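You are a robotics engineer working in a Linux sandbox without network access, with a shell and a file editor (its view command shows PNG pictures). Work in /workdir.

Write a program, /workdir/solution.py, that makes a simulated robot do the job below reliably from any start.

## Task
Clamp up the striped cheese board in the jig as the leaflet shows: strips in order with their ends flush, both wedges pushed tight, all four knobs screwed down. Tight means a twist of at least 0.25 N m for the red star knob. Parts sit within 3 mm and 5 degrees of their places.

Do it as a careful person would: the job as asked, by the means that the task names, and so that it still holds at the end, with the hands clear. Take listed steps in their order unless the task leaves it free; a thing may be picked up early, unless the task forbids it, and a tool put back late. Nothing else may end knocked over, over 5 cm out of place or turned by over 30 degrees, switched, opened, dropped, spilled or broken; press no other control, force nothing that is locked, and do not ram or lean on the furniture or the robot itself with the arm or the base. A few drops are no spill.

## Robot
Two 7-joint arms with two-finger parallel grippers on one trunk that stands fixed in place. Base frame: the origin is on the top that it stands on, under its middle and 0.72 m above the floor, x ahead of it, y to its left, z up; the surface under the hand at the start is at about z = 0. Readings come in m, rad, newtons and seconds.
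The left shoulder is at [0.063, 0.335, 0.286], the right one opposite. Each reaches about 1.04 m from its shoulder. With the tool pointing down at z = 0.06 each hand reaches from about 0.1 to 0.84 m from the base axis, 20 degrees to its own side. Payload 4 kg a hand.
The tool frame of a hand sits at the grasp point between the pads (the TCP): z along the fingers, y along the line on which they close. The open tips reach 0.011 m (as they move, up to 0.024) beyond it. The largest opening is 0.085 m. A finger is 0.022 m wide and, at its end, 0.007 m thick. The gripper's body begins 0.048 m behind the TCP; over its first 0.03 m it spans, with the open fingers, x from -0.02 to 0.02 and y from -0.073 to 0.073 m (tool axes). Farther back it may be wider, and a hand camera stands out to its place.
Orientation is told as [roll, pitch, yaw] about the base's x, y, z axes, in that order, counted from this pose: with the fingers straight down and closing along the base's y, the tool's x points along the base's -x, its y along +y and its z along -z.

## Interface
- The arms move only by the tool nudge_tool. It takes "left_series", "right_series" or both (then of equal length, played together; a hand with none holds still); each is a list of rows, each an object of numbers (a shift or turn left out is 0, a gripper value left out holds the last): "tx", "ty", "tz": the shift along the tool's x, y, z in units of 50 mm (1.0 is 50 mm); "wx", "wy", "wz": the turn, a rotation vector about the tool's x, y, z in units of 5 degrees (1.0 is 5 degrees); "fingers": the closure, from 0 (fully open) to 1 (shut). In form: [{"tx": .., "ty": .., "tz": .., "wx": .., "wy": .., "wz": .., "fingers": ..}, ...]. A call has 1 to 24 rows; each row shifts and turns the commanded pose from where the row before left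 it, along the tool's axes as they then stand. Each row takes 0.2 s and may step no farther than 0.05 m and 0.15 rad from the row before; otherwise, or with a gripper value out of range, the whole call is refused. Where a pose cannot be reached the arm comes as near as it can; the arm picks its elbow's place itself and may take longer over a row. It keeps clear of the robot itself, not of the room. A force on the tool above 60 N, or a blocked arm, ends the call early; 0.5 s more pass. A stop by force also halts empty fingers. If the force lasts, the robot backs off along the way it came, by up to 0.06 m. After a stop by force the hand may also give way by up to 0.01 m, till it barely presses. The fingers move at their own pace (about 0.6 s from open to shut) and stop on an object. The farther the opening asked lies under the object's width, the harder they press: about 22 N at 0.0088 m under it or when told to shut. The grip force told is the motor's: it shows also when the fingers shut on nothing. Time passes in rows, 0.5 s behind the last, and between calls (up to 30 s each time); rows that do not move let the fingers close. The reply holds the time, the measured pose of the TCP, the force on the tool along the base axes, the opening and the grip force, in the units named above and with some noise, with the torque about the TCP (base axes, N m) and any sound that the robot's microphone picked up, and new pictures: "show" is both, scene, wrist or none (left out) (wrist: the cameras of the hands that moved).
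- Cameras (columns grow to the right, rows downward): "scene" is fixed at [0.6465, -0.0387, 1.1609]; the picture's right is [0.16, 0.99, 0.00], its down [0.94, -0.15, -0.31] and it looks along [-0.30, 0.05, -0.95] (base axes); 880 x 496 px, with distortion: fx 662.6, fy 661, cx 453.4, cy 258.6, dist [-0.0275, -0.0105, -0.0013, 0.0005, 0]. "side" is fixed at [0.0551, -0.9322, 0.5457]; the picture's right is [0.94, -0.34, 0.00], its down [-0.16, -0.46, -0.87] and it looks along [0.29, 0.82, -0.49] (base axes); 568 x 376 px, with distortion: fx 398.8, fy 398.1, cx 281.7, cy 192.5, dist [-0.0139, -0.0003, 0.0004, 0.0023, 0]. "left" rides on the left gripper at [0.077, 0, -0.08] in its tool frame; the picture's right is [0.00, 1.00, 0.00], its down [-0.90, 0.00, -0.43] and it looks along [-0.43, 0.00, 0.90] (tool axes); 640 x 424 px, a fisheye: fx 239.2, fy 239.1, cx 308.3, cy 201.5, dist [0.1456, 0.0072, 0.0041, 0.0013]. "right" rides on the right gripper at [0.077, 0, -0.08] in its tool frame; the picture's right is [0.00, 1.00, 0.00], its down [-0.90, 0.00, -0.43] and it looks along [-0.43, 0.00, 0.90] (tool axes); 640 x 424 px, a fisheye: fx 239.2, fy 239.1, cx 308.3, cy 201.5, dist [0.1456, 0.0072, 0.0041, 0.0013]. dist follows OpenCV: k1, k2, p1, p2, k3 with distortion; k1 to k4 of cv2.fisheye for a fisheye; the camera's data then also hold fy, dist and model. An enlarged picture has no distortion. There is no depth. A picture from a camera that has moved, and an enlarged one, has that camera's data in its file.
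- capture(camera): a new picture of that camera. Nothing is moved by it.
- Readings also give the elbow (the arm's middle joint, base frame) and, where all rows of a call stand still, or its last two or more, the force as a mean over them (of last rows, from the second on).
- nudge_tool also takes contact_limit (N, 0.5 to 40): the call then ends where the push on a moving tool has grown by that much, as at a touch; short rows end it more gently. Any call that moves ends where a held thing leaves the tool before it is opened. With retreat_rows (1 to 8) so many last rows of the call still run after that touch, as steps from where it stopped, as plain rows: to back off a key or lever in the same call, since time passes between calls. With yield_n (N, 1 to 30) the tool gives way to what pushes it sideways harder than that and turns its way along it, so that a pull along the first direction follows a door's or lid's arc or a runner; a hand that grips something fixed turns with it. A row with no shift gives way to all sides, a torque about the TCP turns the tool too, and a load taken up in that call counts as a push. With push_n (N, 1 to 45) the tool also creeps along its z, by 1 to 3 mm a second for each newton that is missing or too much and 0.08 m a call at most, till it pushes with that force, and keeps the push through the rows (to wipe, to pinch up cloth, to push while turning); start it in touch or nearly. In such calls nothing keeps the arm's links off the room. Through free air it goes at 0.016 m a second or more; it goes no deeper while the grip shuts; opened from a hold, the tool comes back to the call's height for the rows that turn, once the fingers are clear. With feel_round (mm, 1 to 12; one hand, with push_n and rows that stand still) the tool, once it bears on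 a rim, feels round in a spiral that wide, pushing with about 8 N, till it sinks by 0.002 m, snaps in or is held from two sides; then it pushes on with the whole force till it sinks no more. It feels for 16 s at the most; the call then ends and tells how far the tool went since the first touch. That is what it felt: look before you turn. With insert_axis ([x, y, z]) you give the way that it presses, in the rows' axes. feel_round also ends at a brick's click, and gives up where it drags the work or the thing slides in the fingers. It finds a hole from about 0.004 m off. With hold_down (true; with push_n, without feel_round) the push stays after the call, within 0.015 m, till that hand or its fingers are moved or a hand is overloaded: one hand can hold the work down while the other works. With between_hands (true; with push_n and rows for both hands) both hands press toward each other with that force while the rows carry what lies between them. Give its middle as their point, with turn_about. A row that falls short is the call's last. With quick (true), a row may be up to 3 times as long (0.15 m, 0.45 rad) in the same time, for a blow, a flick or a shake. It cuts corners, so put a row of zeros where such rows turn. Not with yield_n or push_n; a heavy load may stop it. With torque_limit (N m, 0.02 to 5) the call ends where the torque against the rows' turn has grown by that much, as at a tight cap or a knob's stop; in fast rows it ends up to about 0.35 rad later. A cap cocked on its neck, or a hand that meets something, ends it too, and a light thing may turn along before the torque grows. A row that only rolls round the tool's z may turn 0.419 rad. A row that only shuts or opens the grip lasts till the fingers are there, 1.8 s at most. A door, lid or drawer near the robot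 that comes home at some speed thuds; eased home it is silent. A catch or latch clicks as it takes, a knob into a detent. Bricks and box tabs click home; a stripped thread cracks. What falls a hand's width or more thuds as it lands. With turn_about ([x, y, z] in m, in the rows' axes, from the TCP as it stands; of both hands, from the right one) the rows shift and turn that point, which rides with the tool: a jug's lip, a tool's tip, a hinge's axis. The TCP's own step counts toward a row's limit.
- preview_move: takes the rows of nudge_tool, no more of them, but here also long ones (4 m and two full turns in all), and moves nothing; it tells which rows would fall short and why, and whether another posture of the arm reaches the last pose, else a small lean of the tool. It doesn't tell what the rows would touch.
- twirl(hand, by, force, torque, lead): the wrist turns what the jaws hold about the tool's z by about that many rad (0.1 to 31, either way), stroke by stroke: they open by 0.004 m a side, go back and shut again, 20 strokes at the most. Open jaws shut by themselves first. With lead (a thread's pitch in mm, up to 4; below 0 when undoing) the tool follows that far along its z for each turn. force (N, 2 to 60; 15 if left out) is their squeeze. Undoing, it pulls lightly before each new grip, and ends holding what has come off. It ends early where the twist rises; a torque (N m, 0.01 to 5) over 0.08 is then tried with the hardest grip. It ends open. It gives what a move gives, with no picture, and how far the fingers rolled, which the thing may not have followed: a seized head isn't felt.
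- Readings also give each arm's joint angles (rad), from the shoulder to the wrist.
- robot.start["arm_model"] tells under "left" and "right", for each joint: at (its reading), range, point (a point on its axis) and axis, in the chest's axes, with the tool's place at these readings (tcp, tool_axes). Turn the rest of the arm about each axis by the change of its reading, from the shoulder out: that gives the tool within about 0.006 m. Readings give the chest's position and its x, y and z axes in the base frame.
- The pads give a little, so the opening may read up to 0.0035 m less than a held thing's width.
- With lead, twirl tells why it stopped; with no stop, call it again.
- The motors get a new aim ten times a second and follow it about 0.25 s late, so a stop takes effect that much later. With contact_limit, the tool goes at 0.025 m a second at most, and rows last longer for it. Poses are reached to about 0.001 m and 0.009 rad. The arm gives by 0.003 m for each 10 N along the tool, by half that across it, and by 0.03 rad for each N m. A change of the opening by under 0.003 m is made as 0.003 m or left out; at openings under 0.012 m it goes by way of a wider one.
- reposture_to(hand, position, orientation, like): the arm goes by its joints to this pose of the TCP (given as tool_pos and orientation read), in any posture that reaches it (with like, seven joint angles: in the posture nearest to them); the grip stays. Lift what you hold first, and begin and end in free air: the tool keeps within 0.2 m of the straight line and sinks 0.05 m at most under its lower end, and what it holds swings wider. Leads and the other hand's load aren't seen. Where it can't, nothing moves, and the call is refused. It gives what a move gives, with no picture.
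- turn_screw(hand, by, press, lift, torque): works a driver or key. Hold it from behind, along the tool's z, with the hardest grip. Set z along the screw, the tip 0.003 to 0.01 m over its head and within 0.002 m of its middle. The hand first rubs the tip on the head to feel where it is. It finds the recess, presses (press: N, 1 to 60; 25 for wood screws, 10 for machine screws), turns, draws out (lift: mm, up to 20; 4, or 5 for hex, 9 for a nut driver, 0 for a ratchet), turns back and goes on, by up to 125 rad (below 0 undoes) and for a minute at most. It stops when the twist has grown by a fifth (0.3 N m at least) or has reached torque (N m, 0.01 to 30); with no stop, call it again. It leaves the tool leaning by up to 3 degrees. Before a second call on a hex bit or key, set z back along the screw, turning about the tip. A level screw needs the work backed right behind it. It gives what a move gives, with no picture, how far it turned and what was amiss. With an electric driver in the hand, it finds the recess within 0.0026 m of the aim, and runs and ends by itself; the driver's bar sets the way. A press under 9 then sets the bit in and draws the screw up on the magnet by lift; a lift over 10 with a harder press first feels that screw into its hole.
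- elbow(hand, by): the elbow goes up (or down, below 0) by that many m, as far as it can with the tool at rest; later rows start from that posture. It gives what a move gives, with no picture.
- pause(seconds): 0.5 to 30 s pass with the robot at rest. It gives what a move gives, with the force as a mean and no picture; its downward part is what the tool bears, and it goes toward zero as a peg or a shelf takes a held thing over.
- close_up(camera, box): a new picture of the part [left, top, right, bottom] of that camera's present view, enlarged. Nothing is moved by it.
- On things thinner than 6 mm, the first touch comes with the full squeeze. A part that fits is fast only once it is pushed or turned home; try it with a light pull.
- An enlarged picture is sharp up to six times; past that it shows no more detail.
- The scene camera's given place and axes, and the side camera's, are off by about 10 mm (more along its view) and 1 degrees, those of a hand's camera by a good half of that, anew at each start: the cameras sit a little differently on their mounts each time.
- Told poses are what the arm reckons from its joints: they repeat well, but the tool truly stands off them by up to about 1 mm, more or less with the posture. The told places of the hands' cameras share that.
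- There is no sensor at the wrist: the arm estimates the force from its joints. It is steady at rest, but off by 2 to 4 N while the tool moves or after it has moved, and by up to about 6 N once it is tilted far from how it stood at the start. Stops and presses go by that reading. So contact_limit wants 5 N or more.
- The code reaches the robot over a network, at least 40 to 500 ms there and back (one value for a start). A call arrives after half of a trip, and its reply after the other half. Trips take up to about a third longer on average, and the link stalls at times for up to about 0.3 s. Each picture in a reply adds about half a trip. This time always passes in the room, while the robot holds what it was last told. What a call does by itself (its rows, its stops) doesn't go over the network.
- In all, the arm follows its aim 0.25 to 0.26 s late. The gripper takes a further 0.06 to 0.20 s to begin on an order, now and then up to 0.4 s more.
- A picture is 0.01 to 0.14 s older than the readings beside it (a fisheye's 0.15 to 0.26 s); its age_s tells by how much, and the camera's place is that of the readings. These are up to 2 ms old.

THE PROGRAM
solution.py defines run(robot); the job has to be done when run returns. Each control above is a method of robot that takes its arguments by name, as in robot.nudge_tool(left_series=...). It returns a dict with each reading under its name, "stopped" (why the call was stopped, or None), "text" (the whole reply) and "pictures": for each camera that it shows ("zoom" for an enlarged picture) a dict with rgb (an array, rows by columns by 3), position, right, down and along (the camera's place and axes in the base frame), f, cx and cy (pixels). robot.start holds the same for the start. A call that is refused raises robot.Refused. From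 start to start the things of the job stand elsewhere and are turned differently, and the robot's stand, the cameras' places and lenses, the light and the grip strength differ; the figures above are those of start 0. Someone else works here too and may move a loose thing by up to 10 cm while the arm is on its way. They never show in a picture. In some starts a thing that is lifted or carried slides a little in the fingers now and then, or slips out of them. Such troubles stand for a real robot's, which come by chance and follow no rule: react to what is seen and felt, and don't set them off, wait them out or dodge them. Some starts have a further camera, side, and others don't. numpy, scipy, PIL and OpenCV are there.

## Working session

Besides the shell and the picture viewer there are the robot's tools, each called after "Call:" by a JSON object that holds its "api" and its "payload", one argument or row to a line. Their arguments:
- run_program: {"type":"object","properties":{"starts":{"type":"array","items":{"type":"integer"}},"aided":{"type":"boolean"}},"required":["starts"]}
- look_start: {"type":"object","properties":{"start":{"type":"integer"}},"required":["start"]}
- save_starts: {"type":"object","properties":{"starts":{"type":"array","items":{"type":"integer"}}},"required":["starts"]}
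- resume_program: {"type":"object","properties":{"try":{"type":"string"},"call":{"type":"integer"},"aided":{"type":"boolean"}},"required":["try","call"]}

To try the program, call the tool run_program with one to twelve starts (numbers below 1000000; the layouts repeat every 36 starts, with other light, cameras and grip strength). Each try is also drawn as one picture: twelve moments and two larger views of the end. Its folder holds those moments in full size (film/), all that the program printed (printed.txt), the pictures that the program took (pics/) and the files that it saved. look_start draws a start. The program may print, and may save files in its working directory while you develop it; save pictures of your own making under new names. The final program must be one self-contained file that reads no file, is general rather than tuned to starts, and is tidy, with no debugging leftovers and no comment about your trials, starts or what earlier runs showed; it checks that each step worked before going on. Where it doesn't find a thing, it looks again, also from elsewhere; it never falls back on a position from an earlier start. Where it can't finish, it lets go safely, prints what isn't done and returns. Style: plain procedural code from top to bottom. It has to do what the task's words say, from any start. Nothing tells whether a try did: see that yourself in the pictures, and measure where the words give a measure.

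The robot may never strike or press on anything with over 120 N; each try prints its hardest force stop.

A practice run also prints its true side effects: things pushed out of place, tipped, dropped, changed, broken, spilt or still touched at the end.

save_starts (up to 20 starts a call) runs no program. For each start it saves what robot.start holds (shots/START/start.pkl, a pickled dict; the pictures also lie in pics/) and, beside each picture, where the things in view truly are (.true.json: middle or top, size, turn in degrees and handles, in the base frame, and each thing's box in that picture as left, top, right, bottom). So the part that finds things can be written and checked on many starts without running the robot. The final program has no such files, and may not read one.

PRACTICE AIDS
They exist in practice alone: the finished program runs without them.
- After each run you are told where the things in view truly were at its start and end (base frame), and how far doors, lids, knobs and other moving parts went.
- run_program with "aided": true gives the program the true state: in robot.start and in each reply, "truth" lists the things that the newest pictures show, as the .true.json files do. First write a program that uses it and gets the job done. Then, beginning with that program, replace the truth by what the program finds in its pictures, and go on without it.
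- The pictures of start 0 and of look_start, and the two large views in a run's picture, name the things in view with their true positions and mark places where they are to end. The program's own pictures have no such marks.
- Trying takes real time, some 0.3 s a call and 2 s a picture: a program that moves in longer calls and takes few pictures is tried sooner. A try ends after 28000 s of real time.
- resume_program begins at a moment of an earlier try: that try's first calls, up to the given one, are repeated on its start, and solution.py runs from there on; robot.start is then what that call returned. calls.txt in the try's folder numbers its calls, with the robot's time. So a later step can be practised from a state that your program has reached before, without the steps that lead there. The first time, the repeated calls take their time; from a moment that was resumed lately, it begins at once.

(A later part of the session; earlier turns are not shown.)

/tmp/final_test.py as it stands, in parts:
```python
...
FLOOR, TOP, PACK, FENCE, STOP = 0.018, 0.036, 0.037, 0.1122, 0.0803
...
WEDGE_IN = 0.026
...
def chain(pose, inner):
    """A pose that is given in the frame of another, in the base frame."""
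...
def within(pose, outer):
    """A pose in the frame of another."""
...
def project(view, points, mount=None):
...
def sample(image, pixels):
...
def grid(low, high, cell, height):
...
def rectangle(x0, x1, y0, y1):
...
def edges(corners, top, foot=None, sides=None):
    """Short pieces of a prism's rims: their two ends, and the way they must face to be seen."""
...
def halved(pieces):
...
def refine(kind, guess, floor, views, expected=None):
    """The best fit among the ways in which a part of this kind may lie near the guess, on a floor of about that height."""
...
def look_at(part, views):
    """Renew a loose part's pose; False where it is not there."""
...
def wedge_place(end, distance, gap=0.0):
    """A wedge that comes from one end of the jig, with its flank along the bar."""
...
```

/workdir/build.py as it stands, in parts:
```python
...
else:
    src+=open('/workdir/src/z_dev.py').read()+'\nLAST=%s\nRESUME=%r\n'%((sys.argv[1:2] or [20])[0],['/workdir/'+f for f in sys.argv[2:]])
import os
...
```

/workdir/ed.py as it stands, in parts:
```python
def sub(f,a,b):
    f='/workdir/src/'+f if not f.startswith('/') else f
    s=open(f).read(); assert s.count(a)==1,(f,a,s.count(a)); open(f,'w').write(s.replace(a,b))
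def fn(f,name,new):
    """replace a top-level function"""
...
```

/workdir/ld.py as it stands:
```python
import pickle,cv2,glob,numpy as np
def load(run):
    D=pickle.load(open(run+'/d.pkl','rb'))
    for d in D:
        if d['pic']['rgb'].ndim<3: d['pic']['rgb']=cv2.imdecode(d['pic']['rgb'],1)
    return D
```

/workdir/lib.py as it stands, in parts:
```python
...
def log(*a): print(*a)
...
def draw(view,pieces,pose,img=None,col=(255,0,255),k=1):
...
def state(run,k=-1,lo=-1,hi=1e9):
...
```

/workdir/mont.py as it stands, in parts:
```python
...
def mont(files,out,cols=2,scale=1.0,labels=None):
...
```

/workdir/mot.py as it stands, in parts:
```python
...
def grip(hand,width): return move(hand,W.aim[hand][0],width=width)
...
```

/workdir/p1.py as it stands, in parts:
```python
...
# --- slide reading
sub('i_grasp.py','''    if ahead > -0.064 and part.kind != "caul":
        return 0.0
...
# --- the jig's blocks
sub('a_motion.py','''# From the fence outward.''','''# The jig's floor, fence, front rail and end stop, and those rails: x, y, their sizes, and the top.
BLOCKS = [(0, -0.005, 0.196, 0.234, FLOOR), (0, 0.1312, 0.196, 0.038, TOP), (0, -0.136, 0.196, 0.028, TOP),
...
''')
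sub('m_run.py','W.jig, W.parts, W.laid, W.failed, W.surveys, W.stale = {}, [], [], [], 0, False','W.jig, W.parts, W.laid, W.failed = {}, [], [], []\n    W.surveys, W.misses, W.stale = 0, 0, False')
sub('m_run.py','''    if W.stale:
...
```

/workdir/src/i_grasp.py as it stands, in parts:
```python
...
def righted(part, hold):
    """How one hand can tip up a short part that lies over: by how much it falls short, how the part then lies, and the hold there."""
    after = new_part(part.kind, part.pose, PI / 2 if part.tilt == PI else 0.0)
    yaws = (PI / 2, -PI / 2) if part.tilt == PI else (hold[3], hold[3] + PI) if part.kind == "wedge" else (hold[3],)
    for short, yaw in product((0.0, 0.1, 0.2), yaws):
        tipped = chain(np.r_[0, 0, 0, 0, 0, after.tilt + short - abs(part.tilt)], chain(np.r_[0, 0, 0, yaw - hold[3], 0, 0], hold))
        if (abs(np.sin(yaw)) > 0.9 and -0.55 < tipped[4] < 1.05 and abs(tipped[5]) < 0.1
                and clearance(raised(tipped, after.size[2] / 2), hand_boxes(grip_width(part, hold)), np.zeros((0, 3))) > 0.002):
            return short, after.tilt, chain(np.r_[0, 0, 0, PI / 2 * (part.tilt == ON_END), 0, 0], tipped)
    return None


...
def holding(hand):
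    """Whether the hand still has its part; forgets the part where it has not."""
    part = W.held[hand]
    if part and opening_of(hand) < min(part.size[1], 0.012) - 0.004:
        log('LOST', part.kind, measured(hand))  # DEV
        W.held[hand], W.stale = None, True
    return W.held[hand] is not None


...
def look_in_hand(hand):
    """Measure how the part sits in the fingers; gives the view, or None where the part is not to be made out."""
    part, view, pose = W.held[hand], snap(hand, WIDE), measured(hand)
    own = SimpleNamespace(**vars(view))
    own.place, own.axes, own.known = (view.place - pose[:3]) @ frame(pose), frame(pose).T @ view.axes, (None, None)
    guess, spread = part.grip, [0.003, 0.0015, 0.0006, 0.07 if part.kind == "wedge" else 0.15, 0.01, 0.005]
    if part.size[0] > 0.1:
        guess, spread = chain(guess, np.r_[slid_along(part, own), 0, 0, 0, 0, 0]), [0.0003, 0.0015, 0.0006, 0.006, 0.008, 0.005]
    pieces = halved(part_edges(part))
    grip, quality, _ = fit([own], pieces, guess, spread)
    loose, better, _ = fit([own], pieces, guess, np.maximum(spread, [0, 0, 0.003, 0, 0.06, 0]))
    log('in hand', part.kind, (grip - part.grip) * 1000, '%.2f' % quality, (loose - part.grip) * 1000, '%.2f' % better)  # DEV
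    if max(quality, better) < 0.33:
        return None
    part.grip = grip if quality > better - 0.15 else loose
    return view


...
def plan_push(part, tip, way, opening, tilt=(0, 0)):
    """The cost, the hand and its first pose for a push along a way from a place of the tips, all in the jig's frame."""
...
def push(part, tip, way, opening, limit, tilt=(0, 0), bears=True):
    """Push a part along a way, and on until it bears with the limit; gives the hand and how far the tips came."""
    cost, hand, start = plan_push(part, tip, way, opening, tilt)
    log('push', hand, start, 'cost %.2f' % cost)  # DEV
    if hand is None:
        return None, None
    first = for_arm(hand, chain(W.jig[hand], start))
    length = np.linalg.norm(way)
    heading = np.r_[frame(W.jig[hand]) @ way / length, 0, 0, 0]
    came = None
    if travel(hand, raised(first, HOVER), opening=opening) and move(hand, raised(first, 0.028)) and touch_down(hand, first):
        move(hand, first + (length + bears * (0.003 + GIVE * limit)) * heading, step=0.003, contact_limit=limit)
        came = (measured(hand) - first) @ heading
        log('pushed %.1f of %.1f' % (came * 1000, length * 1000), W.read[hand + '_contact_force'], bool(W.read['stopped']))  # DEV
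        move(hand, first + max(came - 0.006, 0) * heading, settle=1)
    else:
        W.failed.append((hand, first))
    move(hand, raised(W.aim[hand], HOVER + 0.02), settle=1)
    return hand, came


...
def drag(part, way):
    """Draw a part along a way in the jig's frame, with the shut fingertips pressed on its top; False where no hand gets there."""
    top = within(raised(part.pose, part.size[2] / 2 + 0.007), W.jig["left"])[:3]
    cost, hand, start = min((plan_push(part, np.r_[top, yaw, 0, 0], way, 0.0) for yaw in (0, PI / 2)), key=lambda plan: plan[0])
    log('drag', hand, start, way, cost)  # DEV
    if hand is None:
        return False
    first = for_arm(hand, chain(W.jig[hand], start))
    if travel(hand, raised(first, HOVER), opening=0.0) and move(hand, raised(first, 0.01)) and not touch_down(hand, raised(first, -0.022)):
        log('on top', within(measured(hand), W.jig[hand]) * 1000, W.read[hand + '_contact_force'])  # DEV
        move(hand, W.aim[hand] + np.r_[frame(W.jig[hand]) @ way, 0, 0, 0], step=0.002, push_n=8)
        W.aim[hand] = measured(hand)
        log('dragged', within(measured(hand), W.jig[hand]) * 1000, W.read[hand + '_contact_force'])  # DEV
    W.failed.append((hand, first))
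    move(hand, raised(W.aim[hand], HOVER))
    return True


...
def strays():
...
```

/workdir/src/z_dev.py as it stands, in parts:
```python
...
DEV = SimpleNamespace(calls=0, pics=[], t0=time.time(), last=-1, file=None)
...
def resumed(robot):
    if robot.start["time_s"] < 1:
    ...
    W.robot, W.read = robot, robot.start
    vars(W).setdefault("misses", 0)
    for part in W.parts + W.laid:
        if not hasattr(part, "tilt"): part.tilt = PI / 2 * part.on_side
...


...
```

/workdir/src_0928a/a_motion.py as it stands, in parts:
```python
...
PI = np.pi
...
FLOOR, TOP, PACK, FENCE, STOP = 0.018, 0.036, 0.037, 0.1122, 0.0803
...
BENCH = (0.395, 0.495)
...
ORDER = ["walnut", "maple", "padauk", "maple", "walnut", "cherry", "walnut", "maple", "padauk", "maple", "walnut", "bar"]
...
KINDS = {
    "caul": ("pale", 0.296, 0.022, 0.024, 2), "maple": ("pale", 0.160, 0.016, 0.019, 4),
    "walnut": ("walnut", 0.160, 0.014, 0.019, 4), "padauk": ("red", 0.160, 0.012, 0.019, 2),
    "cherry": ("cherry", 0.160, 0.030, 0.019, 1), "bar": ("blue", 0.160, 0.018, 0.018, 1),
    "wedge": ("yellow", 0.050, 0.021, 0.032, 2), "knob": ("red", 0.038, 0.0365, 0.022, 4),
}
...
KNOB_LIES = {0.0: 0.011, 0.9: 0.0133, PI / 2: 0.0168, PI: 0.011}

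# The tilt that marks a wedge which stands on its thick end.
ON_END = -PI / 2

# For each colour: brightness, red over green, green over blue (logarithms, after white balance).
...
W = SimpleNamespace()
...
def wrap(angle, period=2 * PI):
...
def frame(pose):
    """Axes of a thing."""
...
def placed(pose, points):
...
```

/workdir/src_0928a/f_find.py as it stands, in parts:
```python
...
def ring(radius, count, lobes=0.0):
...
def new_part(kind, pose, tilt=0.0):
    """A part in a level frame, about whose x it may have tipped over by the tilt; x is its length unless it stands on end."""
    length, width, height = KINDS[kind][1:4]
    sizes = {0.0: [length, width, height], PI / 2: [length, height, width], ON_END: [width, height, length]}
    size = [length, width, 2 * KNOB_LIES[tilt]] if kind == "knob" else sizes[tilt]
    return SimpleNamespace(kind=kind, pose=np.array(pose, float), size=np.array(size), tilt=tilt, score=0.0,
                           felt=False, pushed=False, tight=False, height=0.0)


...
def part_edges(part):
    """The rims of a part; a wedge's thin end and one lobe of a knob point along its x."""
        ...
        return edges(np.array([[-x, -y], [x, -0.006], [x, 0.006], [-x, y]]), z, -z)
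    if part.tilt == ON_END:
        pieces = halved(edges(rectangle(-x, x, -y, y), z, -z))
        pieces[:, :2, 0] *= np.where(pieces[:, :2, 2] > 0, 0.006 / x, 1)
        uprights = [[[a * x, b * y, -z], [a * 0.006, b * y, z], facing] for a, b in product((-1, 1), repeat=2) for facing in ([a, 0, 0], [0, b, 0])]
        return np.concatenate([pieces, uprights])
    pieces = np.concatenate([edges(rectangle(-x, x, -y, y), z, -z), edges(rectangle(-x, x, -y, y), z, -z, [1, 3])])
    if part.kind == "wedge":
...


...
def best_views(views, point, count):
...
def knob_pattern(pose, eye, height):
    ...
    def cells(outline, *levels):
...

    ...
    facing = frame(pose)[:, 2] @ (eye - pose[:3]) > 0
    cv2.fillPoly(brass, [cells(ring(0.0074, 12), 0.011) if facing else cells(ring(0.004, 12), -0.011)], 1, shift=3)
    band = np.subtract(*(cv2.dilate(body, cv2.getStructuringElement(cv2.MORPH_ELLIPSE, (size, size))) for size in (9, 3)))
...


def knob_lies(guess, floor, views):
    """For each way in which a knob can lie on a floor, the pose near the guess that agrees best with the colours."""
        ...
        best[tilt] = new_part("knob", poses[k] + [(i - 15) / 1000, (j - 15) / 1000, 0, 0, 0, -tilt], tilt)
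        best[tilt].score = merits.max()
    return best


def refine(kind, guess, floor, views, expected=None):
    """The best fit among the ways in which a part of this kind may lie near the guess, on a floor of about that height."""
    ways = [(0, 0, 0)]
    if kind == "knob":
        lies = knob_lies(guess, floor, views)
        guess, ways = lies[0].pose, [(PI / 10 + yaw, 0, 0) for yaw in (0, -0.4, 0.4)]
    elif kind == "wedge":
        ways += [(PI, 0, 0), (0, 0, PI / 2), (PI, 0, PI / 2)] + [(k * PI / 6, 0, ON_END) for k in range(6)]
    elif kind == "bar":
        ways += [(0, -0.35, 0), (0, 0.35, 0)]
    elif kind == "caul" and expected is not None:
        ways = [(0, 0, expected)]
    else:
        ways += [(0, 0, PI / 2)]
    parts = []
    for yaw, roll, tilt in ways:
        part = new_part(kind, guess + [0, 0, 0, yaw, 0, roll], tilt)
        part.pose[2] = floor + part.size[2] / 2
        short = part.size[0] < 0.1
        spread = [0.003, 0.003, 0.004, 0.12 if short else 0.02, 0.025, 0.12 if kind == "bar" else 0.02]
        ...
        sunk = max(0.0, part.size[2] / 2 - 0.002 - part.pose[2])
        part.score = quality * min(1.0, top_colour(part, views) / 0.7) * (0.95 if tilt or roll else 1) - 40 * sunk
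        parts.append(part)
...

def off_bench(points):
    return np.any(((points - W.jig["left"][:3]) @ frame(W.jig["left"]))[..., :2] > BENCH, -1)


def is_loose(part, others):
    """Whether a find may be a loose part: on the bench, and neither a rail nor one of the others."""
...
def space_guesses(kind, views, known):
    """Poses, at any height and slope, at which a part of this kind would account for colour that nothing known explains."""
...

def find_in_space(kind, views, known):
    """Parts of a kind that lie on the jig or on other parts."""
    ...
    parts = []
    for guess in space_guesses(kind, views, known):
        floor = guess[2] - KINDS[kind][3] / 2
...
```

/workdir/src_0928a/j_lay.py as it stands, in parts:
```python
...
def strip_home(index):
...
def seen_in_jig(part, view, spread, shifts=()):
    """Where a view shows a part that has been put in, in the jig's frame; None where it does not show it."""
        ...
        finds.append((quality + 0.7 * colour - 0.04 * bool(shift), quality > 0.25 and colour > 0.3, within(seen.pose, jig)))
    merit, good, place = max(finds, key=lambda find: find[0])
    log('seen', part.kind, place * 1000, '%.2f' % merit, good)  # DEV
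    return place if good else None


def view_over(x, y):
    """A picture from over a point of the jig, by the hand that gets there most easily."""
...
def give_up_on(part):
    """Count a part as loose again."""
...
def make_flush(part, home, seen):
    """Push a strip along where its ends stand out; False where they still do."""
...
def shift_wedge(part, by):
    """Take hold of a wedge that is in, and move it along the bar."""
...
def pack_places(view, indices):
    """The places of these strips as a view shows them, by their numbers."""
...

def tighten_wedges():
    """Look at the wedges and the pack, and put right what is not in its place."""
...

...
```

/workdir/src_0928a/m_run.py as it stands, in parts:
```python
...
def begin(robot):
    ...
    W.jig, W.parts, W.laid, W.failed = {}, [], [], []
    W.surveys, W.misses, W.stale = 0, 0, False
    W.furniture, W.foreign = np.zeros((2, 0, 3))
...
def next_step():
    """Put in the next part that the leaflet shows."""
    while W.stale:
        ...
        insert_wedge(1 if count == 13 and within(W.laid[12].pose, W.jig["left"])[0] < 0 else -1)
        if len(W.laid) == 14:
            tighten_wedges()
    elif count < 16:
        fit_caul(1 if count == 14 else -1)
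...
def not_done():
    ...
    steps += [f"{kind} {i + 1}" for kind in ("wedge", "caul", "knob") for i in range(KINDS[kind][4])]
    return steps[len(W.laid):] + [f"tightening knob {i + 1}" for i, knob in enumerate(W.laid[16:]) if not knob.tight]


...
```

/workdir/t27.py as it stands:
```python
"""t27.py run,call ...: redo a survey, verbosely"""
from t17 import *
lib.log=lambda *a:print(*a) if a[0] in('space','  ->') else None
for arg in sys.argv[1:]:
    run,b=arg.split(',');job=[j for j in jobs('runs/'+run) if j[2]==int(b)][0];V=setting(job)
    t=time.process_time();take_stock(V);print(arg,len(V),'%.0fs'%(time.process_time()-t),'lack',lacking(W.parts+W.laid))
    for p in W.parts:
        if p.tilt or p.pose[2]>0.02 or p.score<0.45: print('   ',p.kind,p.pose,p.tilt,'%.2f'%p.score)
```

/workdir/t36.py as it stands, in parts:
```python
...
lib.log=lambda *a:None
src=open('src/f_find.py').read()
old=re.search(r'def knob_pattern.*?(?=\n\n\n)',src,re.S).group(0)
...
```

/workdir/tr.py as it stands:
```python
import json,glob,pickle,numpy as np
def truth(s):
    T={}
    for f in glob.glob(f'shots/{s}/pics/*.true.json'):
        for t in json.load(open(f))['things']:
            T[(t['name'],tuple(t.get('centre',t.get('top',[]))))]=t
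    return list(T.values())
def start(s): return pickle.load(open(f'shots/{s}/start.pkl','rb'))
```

```bash
cd /workdir; cat > /tmp/e1.py <<'E'
import sys; sys.path.insert(0,'/workdir')
from ed import *
# --- knob on its face, wedge on its thin end, leaning wedge
sub('f_find.py','cells(ring(0.004, 12), -0.011)','cells(ring(0.0085, 12), -0.011)')
sub('f_find.py','best[tilt].score = merits.max()','best[tilt].score = merits.max() + 0.04 * (tilt == PI)')
sub('a_motion.py','''# The tilt that marks a wedge which stands on its thick end.
ON_END = -PI / 2
''','''# The tilts that mark a wedge which stands on its thick end or on its thin one, and the slopes at which one may lean on something.
ON_END, ON_TIP, LEANS = -PI / 2, -3 * PI / 2, (-0.6, -0.4, -0.2, 0.2, 0.4, 0.6)
''')
sub('f_find.py','''    sizes = {0.0: [length, width, height], PI / 2: [length, height, width], ON_END: [width, height, length]}
    size = [length, width, 2 * KNOB_LIES[tilt]] if kind == "knob" else sizes[tilt]
''','''    size = [width, height, length] if tilt < 0 else [length, height, width] if tilt else [length, width, height]
    if kind == "knob":
        size = [length, width, 2 * KNOB_LIES[tilt]]
''')
sub('f_find.py','''    if part.tilt == ON_END:
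        pieces = halved(edges(rectangle(-x, x, -y, y), z, -z))
        pieces[:, :2, 0] *= np.where(pieces[:, :2, 2] > 0, 0.006 / x, 1)
        uprights = [[[a * x, b * y, -z], [a * 0.006, b * y, z], facing] for a, b in product((-1, 1), repeat=2) for facing in ([a, 0, 0], [0, b, 0])]
        return np.concatenate([pieces, uprights])
''','''    if part.tilt < 0:
        uprights = [[[a * x, b * y, -z], [a * x, b * y, z], facing] for a, b in product((-1, 1), repeat=2) for facing in ([a, 0, 0], [0, b, 0])]
        pieces = np.concatenate([halved(edges(rectangle(-x, x, -y, y), z, -z)), uprights])
        pieces[:, :2, 0] *= np.where((pieces[:, :2, 2] > 0) == (part.tilt == ON_END), 0.006 / x, 1)
        return pieces
''')
sub('i_grasp.py','after.tilt + short - abs(part.tilt)]','after.tilt + short - abs(wrap(part.tilt))]')
sub('i_grasp.py','PI / 2 * (part.tilt == ON_END)','PI / 2 * (part.tilt < 0)')
sub('f_find.py','''    ways = [(0, 0, 0)]
    if kind == "knob":
        lies = knob_lies(guess, floor, views)
        guess, ways = lies[0].pose, [(PI / 10 + yaw, 0, 0) for yaw in (0, -0.4, 0.4)]
    elif kind == "wedge":
        ways += [(PI, 0, 0), (0, 0, PI / 2), (PI, 0, PI / 2)] + [(k * PI / 6, 0, ON_END) for k in range(6)]
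    elif kind == "bar":
        ways += [(0, -0.35, 0), (0, 0.35, 0)]
    elif kind == "caul" and expected is not None:
        ways = [(0, 0, expected)]
    else:
        ways += [(0, 0, PI / 2)]
    parts = []
    for yaw, roll, tilt in ways:
        part = new_part(kind, guess + [0, 0, 0, yaw, 0, roll], tilt)
        part.pose[2] = floor + part.size[2] / 2
''','''    ways = [(0, 0, 0, 0)]
    if kind == "knob":
        lies = knob_lies(guess, floor, views)
        guess, ways = lies[0].pose, [(PI / 10 + yaw, 0, 0, 0) for yaw in (0, -0.4, 0.4)]
    elif kind == "wedge":
        ways += [(PI, 0, 0, 0), (0, 0, 0, PI / 2), (PI, 0, 0, PI / 2)] + [(k * PI / 6, 0, 0, tilt) for k in range(6) for tilt in (ON_END, ON_TIP)]
        ways += [(yaw, slope, 0, tilt) for yaw in (0, PI) for slope in LEANS for tilt in (0, PI / 2) if expected is not None or floor > 0]
    elif kind == "bar":
        ways += [(0, 0, -0.35, 0), (0, 0, 0.35, 0)]
    elif kind == "caul" and expected is not None:
        ways = [(0, 0, 0, expected)]
    else:
        ways += [(0, 0, 0, PI / 2)]
    parts = []
    for yaw, slope, roll, tilt in ways:
        part = new_part(kind, guess + [0, 0, 0, yaw, slope, roll], tilt)
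        part.pose[2] = floor + part.size[2] / 2 + 0.02 * abs(slope)
''')
sub('f_find.py','(0.95 if tilt or roll else 1)','(0.95 if tilt or roll or slope else 1)')
# --- strips on the pack, the sill
sub('f_find.py','''def off_bench(points):
    return np.any(((points - W.jig["left"][:3]) @ frame(W.jig["left"]))[..., :2] > BENCH, -1)
''','''def off_bench(points):
    """What lies beyond the bench's edges, or on the window sill behind it."""
    x, y, z = np.moveaxis((points - W.jig["left"][:3]) @ frame(W.jig["left"]), -1, 0)
    return (x > BENCH[0]) | (y > BENCH[1]) | ((x > BENCH[0] - 0.07) & (z > 0.04))
''')
sub('f_find.py','''def find_in_space(kind, views, known):''','''def pack_guesses(kind, views):
    """The level pose on top of the pack, if there is one, at which both flanks of a strip would lie on edges in the steep views."""
    (_, length, width, height, _), jig, found = KINDS[kind], W.jig["left"], []
    views, half = best_views(views, jig, 6), round(width / 0.002)
    for yaw in np.radians(np.arange(0, 180, 1.5)):
        plane = placed(np.r_[jig[:3], yaw, 0, 0], grid([-0.24, -0.18], [0.24, 0.18], 0.001, PACK + height)[::4])
        rims, seen = np.zeros((2,) + plane.shape[:2])
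        for view in views:
            pixels = project(view, plane)
            contrast = np.linalg.norm(cv2.blur(np.gradient(sample(view.tones, pixels), axis=1), (1, 5)), axis=-1)
            rims, seen = rims + sample(view.clear, pixels) * contrast / (contrast + 0.05), seen + sample(view.clear, pixels)
        rims = cv2.blur(rims / np.maximum(seen, 2), (1, int(length / 0.004)))
        merit = np.minimum(np.roll(rims, half, 1), np.roll(rims, -half, 1)) - cv2.blur(rims, (half, 1))
        found.append((merit.max(), np.r_[plane.reshape(-1, 3)[merit.argmax()] - [0, 0, height / 2], yaw, 0, 0]))
    merit, pose = max(found, key=lambda item: item[0])
    return [pose] if merit > 0.42 else []


def find_in_space(kind, views, known):''')
sub('f_find.py','for guess in space_guesses(kind, views, known):','for guess in space_guesses(kind, views, known) + (pack_guesses(kind, views) if kind in ORDER else []):')
E
python /tmp/e1.py; grep -n "expected\|refine(" src/*.py
```

```text
src/f_find.py:150:def refine(kind, guess, floor, views, expected=None):
src/f_find.py:158:        ways += [(yaw, slope, 0, tilt) for yaw in (0, PI) for slope in LEANS for tilt in (0, PI / 2) if expected is not None or floor > 0]
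src/f_find.py:161:    elif kind == "caul" and expected is not None:
src/f_find.py:162:        ways = [(0, 0, 0, expected)]
src/f_find.py:176:    if kind == "caul" and expected is None:
src/f_find.py:181:        merits = {tilt: way.score + 0.08 * (tilt == expected) for tilt, way in lies.items()}
src/f_find.py:241:    found = [refine(kind, guess, floor, best) for guess in guesses(kind, plane, colour) if (best := best_views(views, guess, 4))]
src/f_find.py:346:            first = max((refine(kind, guess + [0, 0, 0, 0, slope, 0], floor, best) for slope in slopes), key=lambda part: part.score)
src/f_find.py:347:            second = refine(kind, level(first), first.pose[2] - first.size[2] / 2, best)
src/i_grasp.py:151:    seen = refine(part.kind, level(part), part.pose[2] - part.size[2] / 2, views, part.tilt)
src/j_lay.py:234:    """Come down on a part with the shut fingers; gives how far over the expected top they bear, and less than zero where it is not there."""
```

```bash
cd /workdir; cat > /tmp/e2.py <<'E'
import sys; sys.path.insert(0,'/workdir')
from ed import *
sub('f_find.py',' for tilt in (0, PI / 2) if expected is not None or floor > 0]',' for tilt in (0, PI / 2)]')
sub('f_find.py','''        part = new_part(kind, guess + [0, 0, 0, yaw, slope, roll], tilt)
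        part.pose[2] = floor + part.size[2] / 2 + 0.02 * abs(slope)
''','''        if len(parts) == 4 and max(part.score for part in parts) > 0.6:
            break
        part = new_part(kind, guess + [0, 0, 0, yaw, slope, roll], tilt)
        part.pose[2] = floor + part.size[2] / 2 + 0.02 * (abs(part.pose[4]) - abs(guess[4]))
''')
E
python /tmp/e2.py; cat > t38.py <<'E'
from lib import *
import lib
ims=[];lab=[]
def at(run,c):
    fs=sorted(int(f.split('_')[-1][:-4]) for f in glob.glob(run+'/state_*.pkl'))
    return state(run,max(i for i,n in enumerate(fs) if n<=c),c-1,c)[0]
for run,c,pose,tilt in (('042_start122',696,[0.459,-0.037,0.016,3.223,0,0],0),('042_start137',668,[0.462,0.358,0.026,3.307,0.115,0],ON_END),('042_start137',671,[0.457,0.349,0.023,4.875,0.128,0.007],ON_END),('042_start137',683,[0.458,0.356,0.023,4.875,0.,0.007],ON_END),('042_start137',736,[0.459,0.358,0.025,3.317,0,0],ON_END),('042_start122',714,[0.378,-0.018,0.034,3.053,0,0],0)):
    v=at('runs/'+run,c);p=new_part('wedge',pose,tilt);t=time.time()
    ok=look_at(p,[v]);print(run,c,ok,p.pose,p.tilt,'%.1fs'%(time.time()-t))
    im=draw(v,part_edges(p),p.pose);x,y=project(v,p.pose[None,:3])[0].astype(int);im=np.pad(im,((120,120),(120,120),(0,0)));ims.append(im[y:y+240,x:x+240]);lab.append(str(c))
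mont(ims,'v/a.png',6,1.3,labels=lab)
E
python t38.py; timeout 400 python t27.py 042_start122,693 042_start137,733 042_start126,779 042_start125,552 | grep -v "space\|  ->"
```

```text
look wedge [   3.149   -2.199   21.363  126.077 -588.017   -5.374] 0 0.75
settled [-0.002  0.002  0.    -1.356  0.    -0.   ] [ 462.147  -39.197   37.363 3347.721 -588.017   -5.374]
042_start122 696 True [ 0.462 -0.039  0.037  3.348 -0.588 -0.005] 0 0.4s
look wedge [ -0.43   -2.403  13.971  26.298   0.189 -12.22 ] -4.71238898038469 0.71
settled [-0.008 -0.005  0.     1.906  0.    -0.   ] [ 461.562  355.592   39.971 3335.204  115.189  -12.22 ]
042_start137 668 True [ 0.462  0.356  0.04   3.335  0.115 -0.012] -4.71238898038469 0.2s
look wedge [   1.042    4.76    -4.551 3017.671  378.993  -13.372] 1.5707963267948966 0.52
settled [ 0.098  0.009  0.    -0.036 -0.    -0.   ] [ 458.139  353.769   18.449 7892.635  506.993   -6.372]
042_start137 671 True [ 0.458  0.354  0.018  7.893  0.507 -0.006] 1.5707963267948966 0.3s
look wedge [   2.128   -3.759    8.697 3199.415 -615.01    -6.763] 0 0.41
settled [-0.037 -0.23  -0.     9.386 -0.    -0.   ] [ 460.09   352.01    31.697 8083.801 -615.01     0.237]
042_start137 683 True [ 0.46   0.352  0.032  8.084 -0.615  0.   ] 0 0.3s
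look wedge [  3.529  -0.209   1.896 133.632  34.987   3.31 ] -1.5707963267948966 0.38
settled [ -0.887   1.452  -1.895  -5.129 -34.987   0.   ] [ 461.642  359.243   25.    3445.504    0.       3.31 ]
042_start137 736 True [0.462 0.359 0.025 3.446 0.    0.003] -1.5707963267948966 0.3s
look wedge [   4.403   -2.02    11.022  -35.78  -647.551    2.874] 0 0.65
settled [ 0.005  0.007  0.    -0.102 -0.     0.   ] [ 382.407  -20.013   45.022 3017.117 -647.551    2.874]
042_start122 714 True [ 0.382 -0.02   0.045  3.017 -0.648  0.003] 0 0.4s
042_start122,693 14 59s lack []
    wedge [ 0.459 -0.038  0.027  3.319 -0.657 -0.074] 0 0.58
    knob [ 0.47   0.398  0.011  1.528  0.    -0.031] 0 0.44
    knob [ 0.474  0.488  0.011  0.163  0.    -0.033] 0 0.43
042_start137,733 14 65s lack []
    wedge [ 0.462  0.359  0.026  3.314  0.117 -0.   ] -1.5707963267948966 0.45
042_start126,779 14 42s lack []
    knob [ 0.537  0.245  0.013 -3.142  0.     0.   ] 0.9 0.55
    knob [0.465 0.133 0.011 0.943 0.    0.   ] 3.141592653589793 0.44
042_start125,552 14 56s lack []
    maple [ 0.403  0.136  0.046  0.424  0.    -0.006] 0 0.71
    walnut [0.407 0.492 0.007 0.1   0.    0.029] 1.5707963267948966 0.61
```

View /workdir/v/a.png

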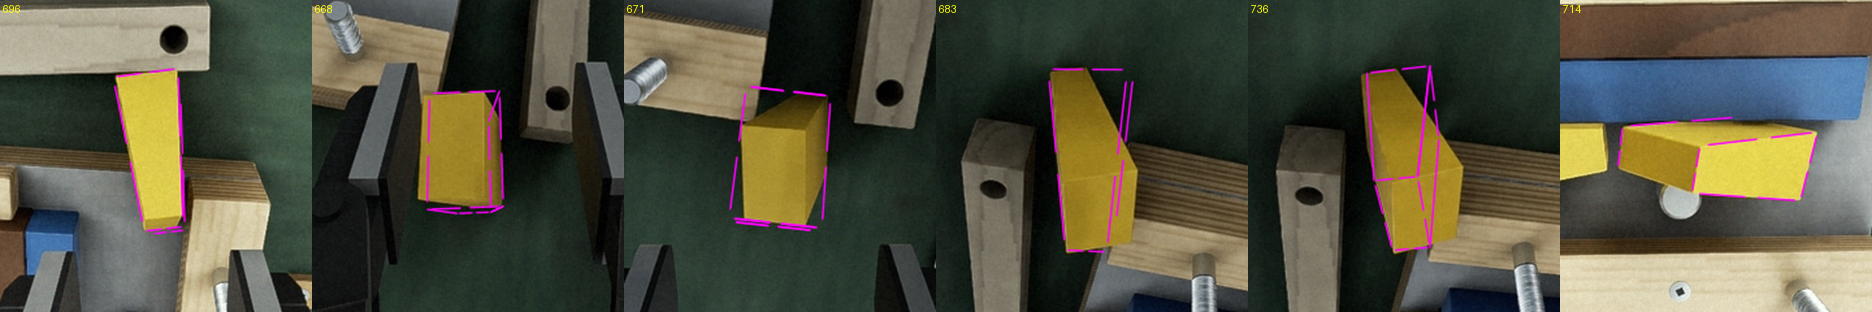

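```bash
cd /workdir; cat > /tmp/e3.py <<'E'
import sys; sys.path.insert(0,'/workdir')
from ed import *
sub('f_find.py','''        ways += [(PI, 0, 0, 0), (0, 0, 0, PI / 2), (PI, 0, 0, PI / 2)] + [(k * PI / 6, 0, 0, tilt) for k in range(6) for tilt in (ON_END, ON_TIP)]
        ways += [(yaw, slope, 0, tilt) for yaw in (0, PI) for slope in LEANS for tilt in (0, PI / 2)]
''','''        ways += [(PI, 0, 0, 0), (0, 0, 0, PI / 2), (PI, 0, 0, PI / 2)]
        ways += product((0, PI), LEANS, [0], (0, PI / 2))
        ways += product(np.arange(6) * PI / 6, (0, -0.2, 0.2), [0], (ON_END, ON_TIP))
''')
sub('f_find.py','+ 0.02 * (abs(part.pose[4]) - abs(guess[4]))','+ 0.4 * part.size[0] * (abs(part.pose[4]) - abs(guess[4]))')
sub('f_find.py','''        part = new_part(kind, guess + [0, 0, 0, yaw, slope, roll], tilt)
''','''        part = new_part(kind, guess + [0, 0, 0, yaw, slope - guess[4] * (tilt < 0), roll], tilt)
''')
E
python /tmp/e3.py; python t38.py | grep ^04; timeout 400 python t27.py 042_start137,733 042_start137,577 | grep -v "space\|  ->"
```

```text
042_start122 696 True [ 0.462 -0.039  0.037  3.348 -0.588 -0.005] 0 0.9s
042_start137 668 True [ 0.464  0.356  0.04   3.328  0.196 -0.012] -4.71238898038469 0.5s
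042_start137 671 True [ 0.458  0.354  0.018  7.893  0.507 -0.006] 1.5707963267948966 0.9s
042_start137 683 True [ 0.462  0.358  0.026  6.48  -0.252  0.008] -4.71238898038469 0.9s
042_start137 736 True [0.462 0.358 0.026 3.44  0.216 0.023] -4.71238898038469 1.0s
042_start122 714 True [ 0.382 -0.02   0.045  3.017 -0.648  0.003] 0 0.9s
042_start137,733 14 44s lack []
    wedge [ 0.46   0.358  0.025  3.309  0.208 -0.001] -4.71238898038469 0.57
042_start137,577 14 39s lack []
    wedge [0.467 0.399 0.025 3.362 0.    0.006] -4.71238898038469 0.59
```

View /workdir/v/a.png

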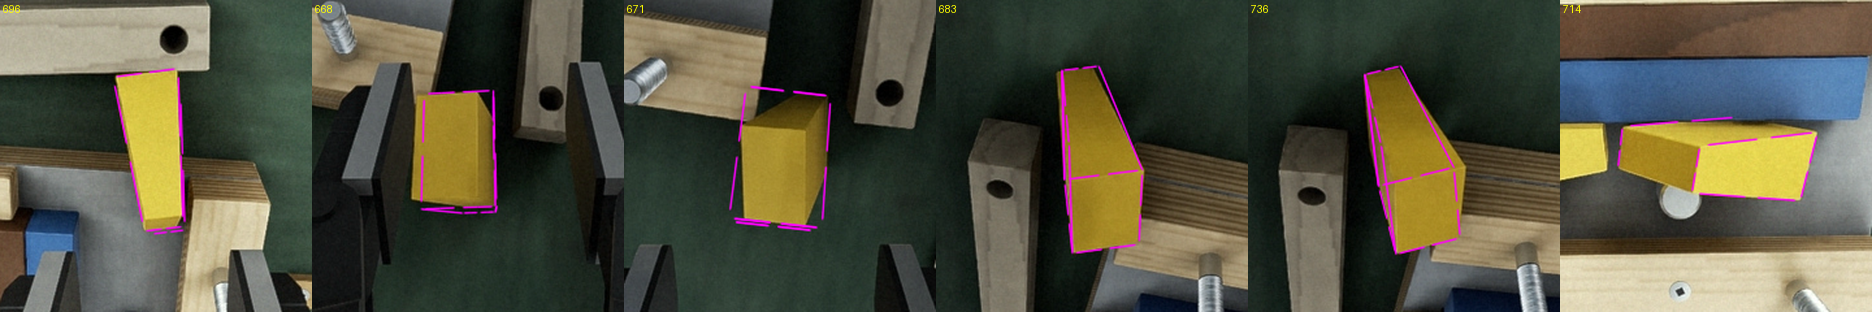

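```bash
cd /workdir; cat > t39.py <<'E'
from lib import *
import lib;lib.log=lambda *a:None
out=[]
for run in sorted(glob.glob('runs/03[89]_*')+glob.glob('runs/042_*')):
    cs=sorted({int(l.split()[0]) for l in open(run+'/log.txt') if 'seen wedge' in l})[-1:]
    if not cs: continue
    v=state(run,-1,cs[0]-1,cs[0])[0]
    o=[]
    for end in (-1,1):
        p=refine('wedge',chain(W.jig[v.hand],wedge_place(end,WEDGE_IN)),FLOOR,[v]);q=within(p.pose,W.jig[v.hand])
        o.append('%.2f z%.0f p%.2f t%.1f'%(p.score,q[2]*1000,q[4],p.tilt))
    print(run[5:],o,flush=True)
E
timeout 550 python t39.py
```

```text
038_start48 ['0.80 z34 p-0.00 t0.0', '0.79 z35 p0.00 t0.0']
038_start49 ['0.70 z36 p0.01 t0.0', '0.70 z35 p0.00 t0.0']
038_start50 ['0.83 z35 p-0.00 t0.0', '0.83 z35 p-0.00 t0.0']
038_start51 ['0.79 z35 p-0.00 t0.0', '0.76 z34 p-0.00 t0.0']
038_start52 ['0.73 z34 p0.00 t0.0', '0.80 z34 p-0.00 t0.0']
038_start53 ['0.69 z37 p-0.00 t0.0', '0.66 z36 p-0.01 t0.0']
038_start54 ['0.79 z33 p0.01 t0.0', '0.76 z33 p0.02 t0.0']
038_start55 ['0.86 z35 p-0.00 t0.0', '0.75 z35 p-0.00 t0.0']
038_start56 ['0.82 z33 p0.00 t0.0', '0.79 z34 p-0.00 t0.0']
038_start57 ['0.69 z35 p-0.00 t0.0', '0.66 z37 p-0.01 t0.0']
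038_start58 ['0.87 z35 p-0.00 t0.0', '0.86 z35 p0.00 t0.0']
038_start59 ['0.62 z36 p0.00 t0.0', '0.72 z36 p-0.00 t0.0']
039_start60 ['0.85 z35 p0.00 t0.0', '0.69 z34 p-0.00 t0.0']
039_start62 ['0.74 z36 p-0.00 t0.0', '0.75 z35 p-0.00 t0.0']
039_start63 ['0.69 z35 p-0.01 t0.0', '0.74 z36 p-0.00 t0.0']
039_start64 ['0.70 z37 p-0.00 t0.0', '0.67 z36 p-0.01 t0.0']
039_start65 ['0.85 z34 p0.00 t0.0', '0.85 z34 p-0.00 t0.0']
039_start66 ['0.77 z40 p0.00 t0.0', '0.84 z34 p-0.00 t0.0']
039_start67 ['0.64 z35 p-0.00 t0.0', '0.64 z35 p0.00 t0.0']
039_start68 ['0.66 z40 p-0.00 t0.0', '0.72 z35 p-0.00 t0.0']
039_start69 ['0.77 z35 p-0.00 t0.0', '0.73 z36 p0.00 t0.0']
039_start70 ['0.71 z35 p-0.00 t0.0', '0.74 z35 p-0.00 t0.0']
039_start71 ['0.65 z35 p-0.00 t0.0', '0.66 z40 p0.01 t0.0']
042_start115 ['0.85 z34 p0.00 t0.0', '0.84 z34 p0.00 t0.0']
042_start118 ['0.81 z35 p-0.00 t0.0', '0.78 z36 p0.00 t0.0']
042_start119 ['0.72 z45 p0.01 t0.0', '0.70 z36 p-0.00 t0.0']
042_start120 ['0.66 z41 p-0.00 t0.0', '0.77 z35 p-0.00 t0.0']
042_start121 ['0.85 z34 p-0.00 t0.0', '0.82 z35 p0.00 t0.0']
042_start122 ['0.76 z35 p-0.00 t0.0', '0.58 z53 p0.19 t0.0']
042_start123 ['0.81 z35 p-0.00 t0.0', '0.84 z35 p0.00 t0.0']
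042_start124 ['0.83 z34 p-0.00 t0.0', '0.72 z33 p-0.00 t0.0']
042_start126 ['0.75 z35 p-0.00 t0.0', '0.79 z35 p0.00 t0.0']
042_start142 ['0.74 z36 p-0.01 t0.0', '0.83 z35 p-0.00 t0.0']
```

```bash
cd /workdir; cat > /tmp/e4.py <<'E'
import sys; sys.path.insert(0,'/workdir')
from ed import *
sub('i_grasp.py','''    cost, hand, start = plan_push(part, tip, way, opening, tilt)
    log('push', hand, start, 'cost %.2f' % cost)  # DEV
''','''    _, hand, start = plan_push(part, tip, way, opening, tilt)
    log('push', hand, start, 'cost %.2f' % _)  # DEV
''')
sub('i_grasp.py','''    cost, hand, start = min((plan_push(part, np.r_[top''','''    _, hand, start = min((plan_push(part, np.r_[top''')
sub('i_grasp.py',"log('drag', hand, start, way, cost)","log('drag', hand, start, way, _)")
sub('j_lay.py',"""    merit, good, place = max(finds, key=lambda find: find[0])
    log('seen', part.kind, place * 1000, '%.2f' % merit, good)""","""    _, good, place = max(finds, key=lambda find: find[0])
    log('seen', part.kind, place * 1000, '%.2f' % _, good)""")
sub('i_grasp.py','''    part.grip = grip if quality > better - 0.15 else loose
''','''    sagged = part.kind == "knob" and loose[2] < part.grip[2] - 0.004
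    part.grip = grip if quality > better - (0.03 if sagged else 0.15) else loose
''')
sub('i_grasp.py','W.held[hand], W.stale = None, True','W.held[hand], W.stale, W.shaken = None, True, True')
fn('j_lay.py','tighten_wedges','''
def seen_wedge(part, view):
    """Where a view shows a wedge that has been put in; None where it is not there or does not stand flat."""
    seen = refine("wedge", part.pose, FLOOR, [view])
    log('stands', seen.tilt, seen.pose[4], seen.score)  # DEV
    return None if seen.tilt or abs(seen.pose[4]) > 0.1 else seen_in_jig(part, view, [0.003, 0.001, 0.0005, 0.02, 0.005, 0.005])


def tighten_wedges():
    """Look at the wedges, and at the pack while no caul hides it, and put right what is not in its place."""
    wedges, covered = W.laid[12:14], len(W.laid) > 14
    for tries in range(12):
        view = view_over(0, -0.085)
        places = [seen_wedge(part, view) for part in wedges]
        for part, place in zip(wedges, places):
            if place is not None:
                part.pose = chain(W.jig["left"], wedge_place(np.sign(place[0]), abs(place[0])))
            elif len(W.laid) > 16:
                raise RuntimeError("a wedge has been knocked out")
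            else:
                for other in [part] + W.laid[14:]:
                    give_up_on(other)
                return
        errors = [np.copysign(WEDGE_IN, place[0]) - place[0] for place in places]
        worst, slack = np.argmax(np.abs(errors)), 0.001 * (tries > 5) + 0.0004 * covered
        if abs(errors[worst]) > 0.0009 + slack:
            shift_wedge(wedges[worst], errors[worst])
            continue
        strips = {} if covered else pack_places(view, range(7, 12))
        if not covered and all(abs(place[0]) < 0.0016 + slack for place in strips.values()):
            strips = pack_places(view_over(0, 0.045), range(7))
        if all(abs(place[0]) < 0.0016 + slack for place in strips.values()):
            W.shaken = False
            return
        index = max(strips, key=lambda i: abs(strips[i][0]))
        make_flush(W.laid[index], strip_home(index), strips[index])
    raise RuntimeError("the pack does not come tight and flush")
''')
sub('m_run.py','W.surveys, W.misses, W.stale = 0, 0, False','W.surveys, W.misses, W.stale, W.shaken = 0, 0, False, True')
sub('m_run.py','''    """Put in the next part that the leaflet shows."""''','''    """Put in the next part that the leaflet shows; the wedges are checked once they are in, and again after anything has fallen."""''')
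sub('m_run.py','''        if len(W.laid) == 14:
            tighten_wedges()
''','''    elif W.shaken and (count == 20 or not strays()):
        tighten_wedges()
''')
sub('m_run.py','''    return steps[len(W.laid):] + [f"tightening knob {i + 1}" for i, knob in enumerate(W.laid[16:]) if not knob.tight]
''','''    loose = ["the wedges"] * W.shaken + [f"knob {i + 1}" for i, knob in enumerate(W.laid[16:]) if not knob.tight]
    return steps[len(W.laid):] + ["tightening " + name for name in loose]
''')
sub('z_dev.py','''    vars(W).setdefault("misses", 0)
''','''    vars(W).setdefault("misses", 0)
''')
E
python /tmp/e4.py; grep -n "tilt=(0, 0)\|, tilt)" src/i_grasp.py | head; grep -n "push(" src/*.py
```

```text
168:    errors = [abs(new_part(kind, part.pose, tilt).size[1] - width - 0.0001) for kind, tilt in ways]
352:def plan_push(part, tip, way, opening, tilt=(0, 0)):
359:        start = leaned(upright, tip[:3], np.add(lean, tilt))
369:def push(part, tip, way, opening, limit, tilt=(0, 0), bears=True):
371:    _, hand, start = plan_push(part, tip, way, opening, tilt)
src/i_grasp.py:352:def plan_push(part, tip, way, opening, tilt=(0, 0)):
src/i_grasp.py:369:def push(part, tip, way, opening, limit, tilt=(0, 0), bears=True):
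src/i_grasp.py:371:    _, hand, start = plan_push(part, tip, way, opening, tilt)
src/i_grasp.py:405:        cost, tip = min(((plan_push(part, tip, way, 0.0)[0], tip) for tip in tips), key=lambda item: item[0])
src/i_grasp.py:407:            if push(part, tip, way, 0.0, 8, bears=False)[1] is None:
src/i_grasp.py:417:    _, hand, start = min((plan_push(part, np.r_[top, yaw, 0, 0], way, 0.0) for yaw in (0, PI / 2)), key=lambda plan: plan[0])
src/j_lay.py:82:        hand, came = push(part, tip, np.array([0, gap + 0.004, 0]), 0.085, 7)
src/j_lay.py:109:        hand, came = push(part, tip, np.array([-end * (0.005 + abs(seen[0])), 0, 0]), 0.0, 6, bears=not free)
src/j_lay.py:247:    came = push(part, np.r_[x, y, top + 0.044, 0, 0, 0], np.array([0, 0, -0.044]), 0.0, limit)[1]
```

```bash
cd /workdir; cat > /tmp/e5.py <<'E'
import sys; sys.path.insert(0,'/workdir')
from ed import *
sub('i_grasp.py','def plan_push(part, tip, way, opening, tilt=(0, 0)):','def plan_push(part, tip, way, opening):')
sub('i_grasp.py','np.add(lean, tilt))','lean)')
sub('i_grasp.py','limit, tilt=(0, 0), bears=True):','limit, bears=True):')
sub('i_grasp.py','plan_push(part, tip, way, opening, tilt)','plan_push(part, tip, way, opening)')
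E
python /tmp/e5.py; cp -r src src_0928b; timeout 570 python t17.py '039_start6[0-7]' 1
```

```text
039_start60 63 11 39s lack {} [] min 0.52
039_start61 63 11 42s lack {} [] min 0.54
039_start63 63 11 24s lack {} [] min 0.55
039_start64 63 11 48s lack {} [] min 0.45
039_start62 63 11 78s lack {} ['maple [0, 0, -2, -2, 0, 9] side1/0 0.57', 'bar [-3, -1, 0, 0, 0, 50] side0/0 0.56', 'maple [-3, -1, -2, -11, 0, 22] side1/0 0.51', 'maple [1, 1, -2, -5, 0, -16] side1/0 0.50'] min 0.38
039_start65 55 11 48s lack {} [] min 0.62
039_start66 63 11 47s lack {} [] min 0.55
039_start67 63 11 42s lack {} [] min 0.52
```

```bash
cd /workdir; python build.py 20; tail -3 solution.py
```

```text
2210 lines

LAST=20
RESUME=[]
```

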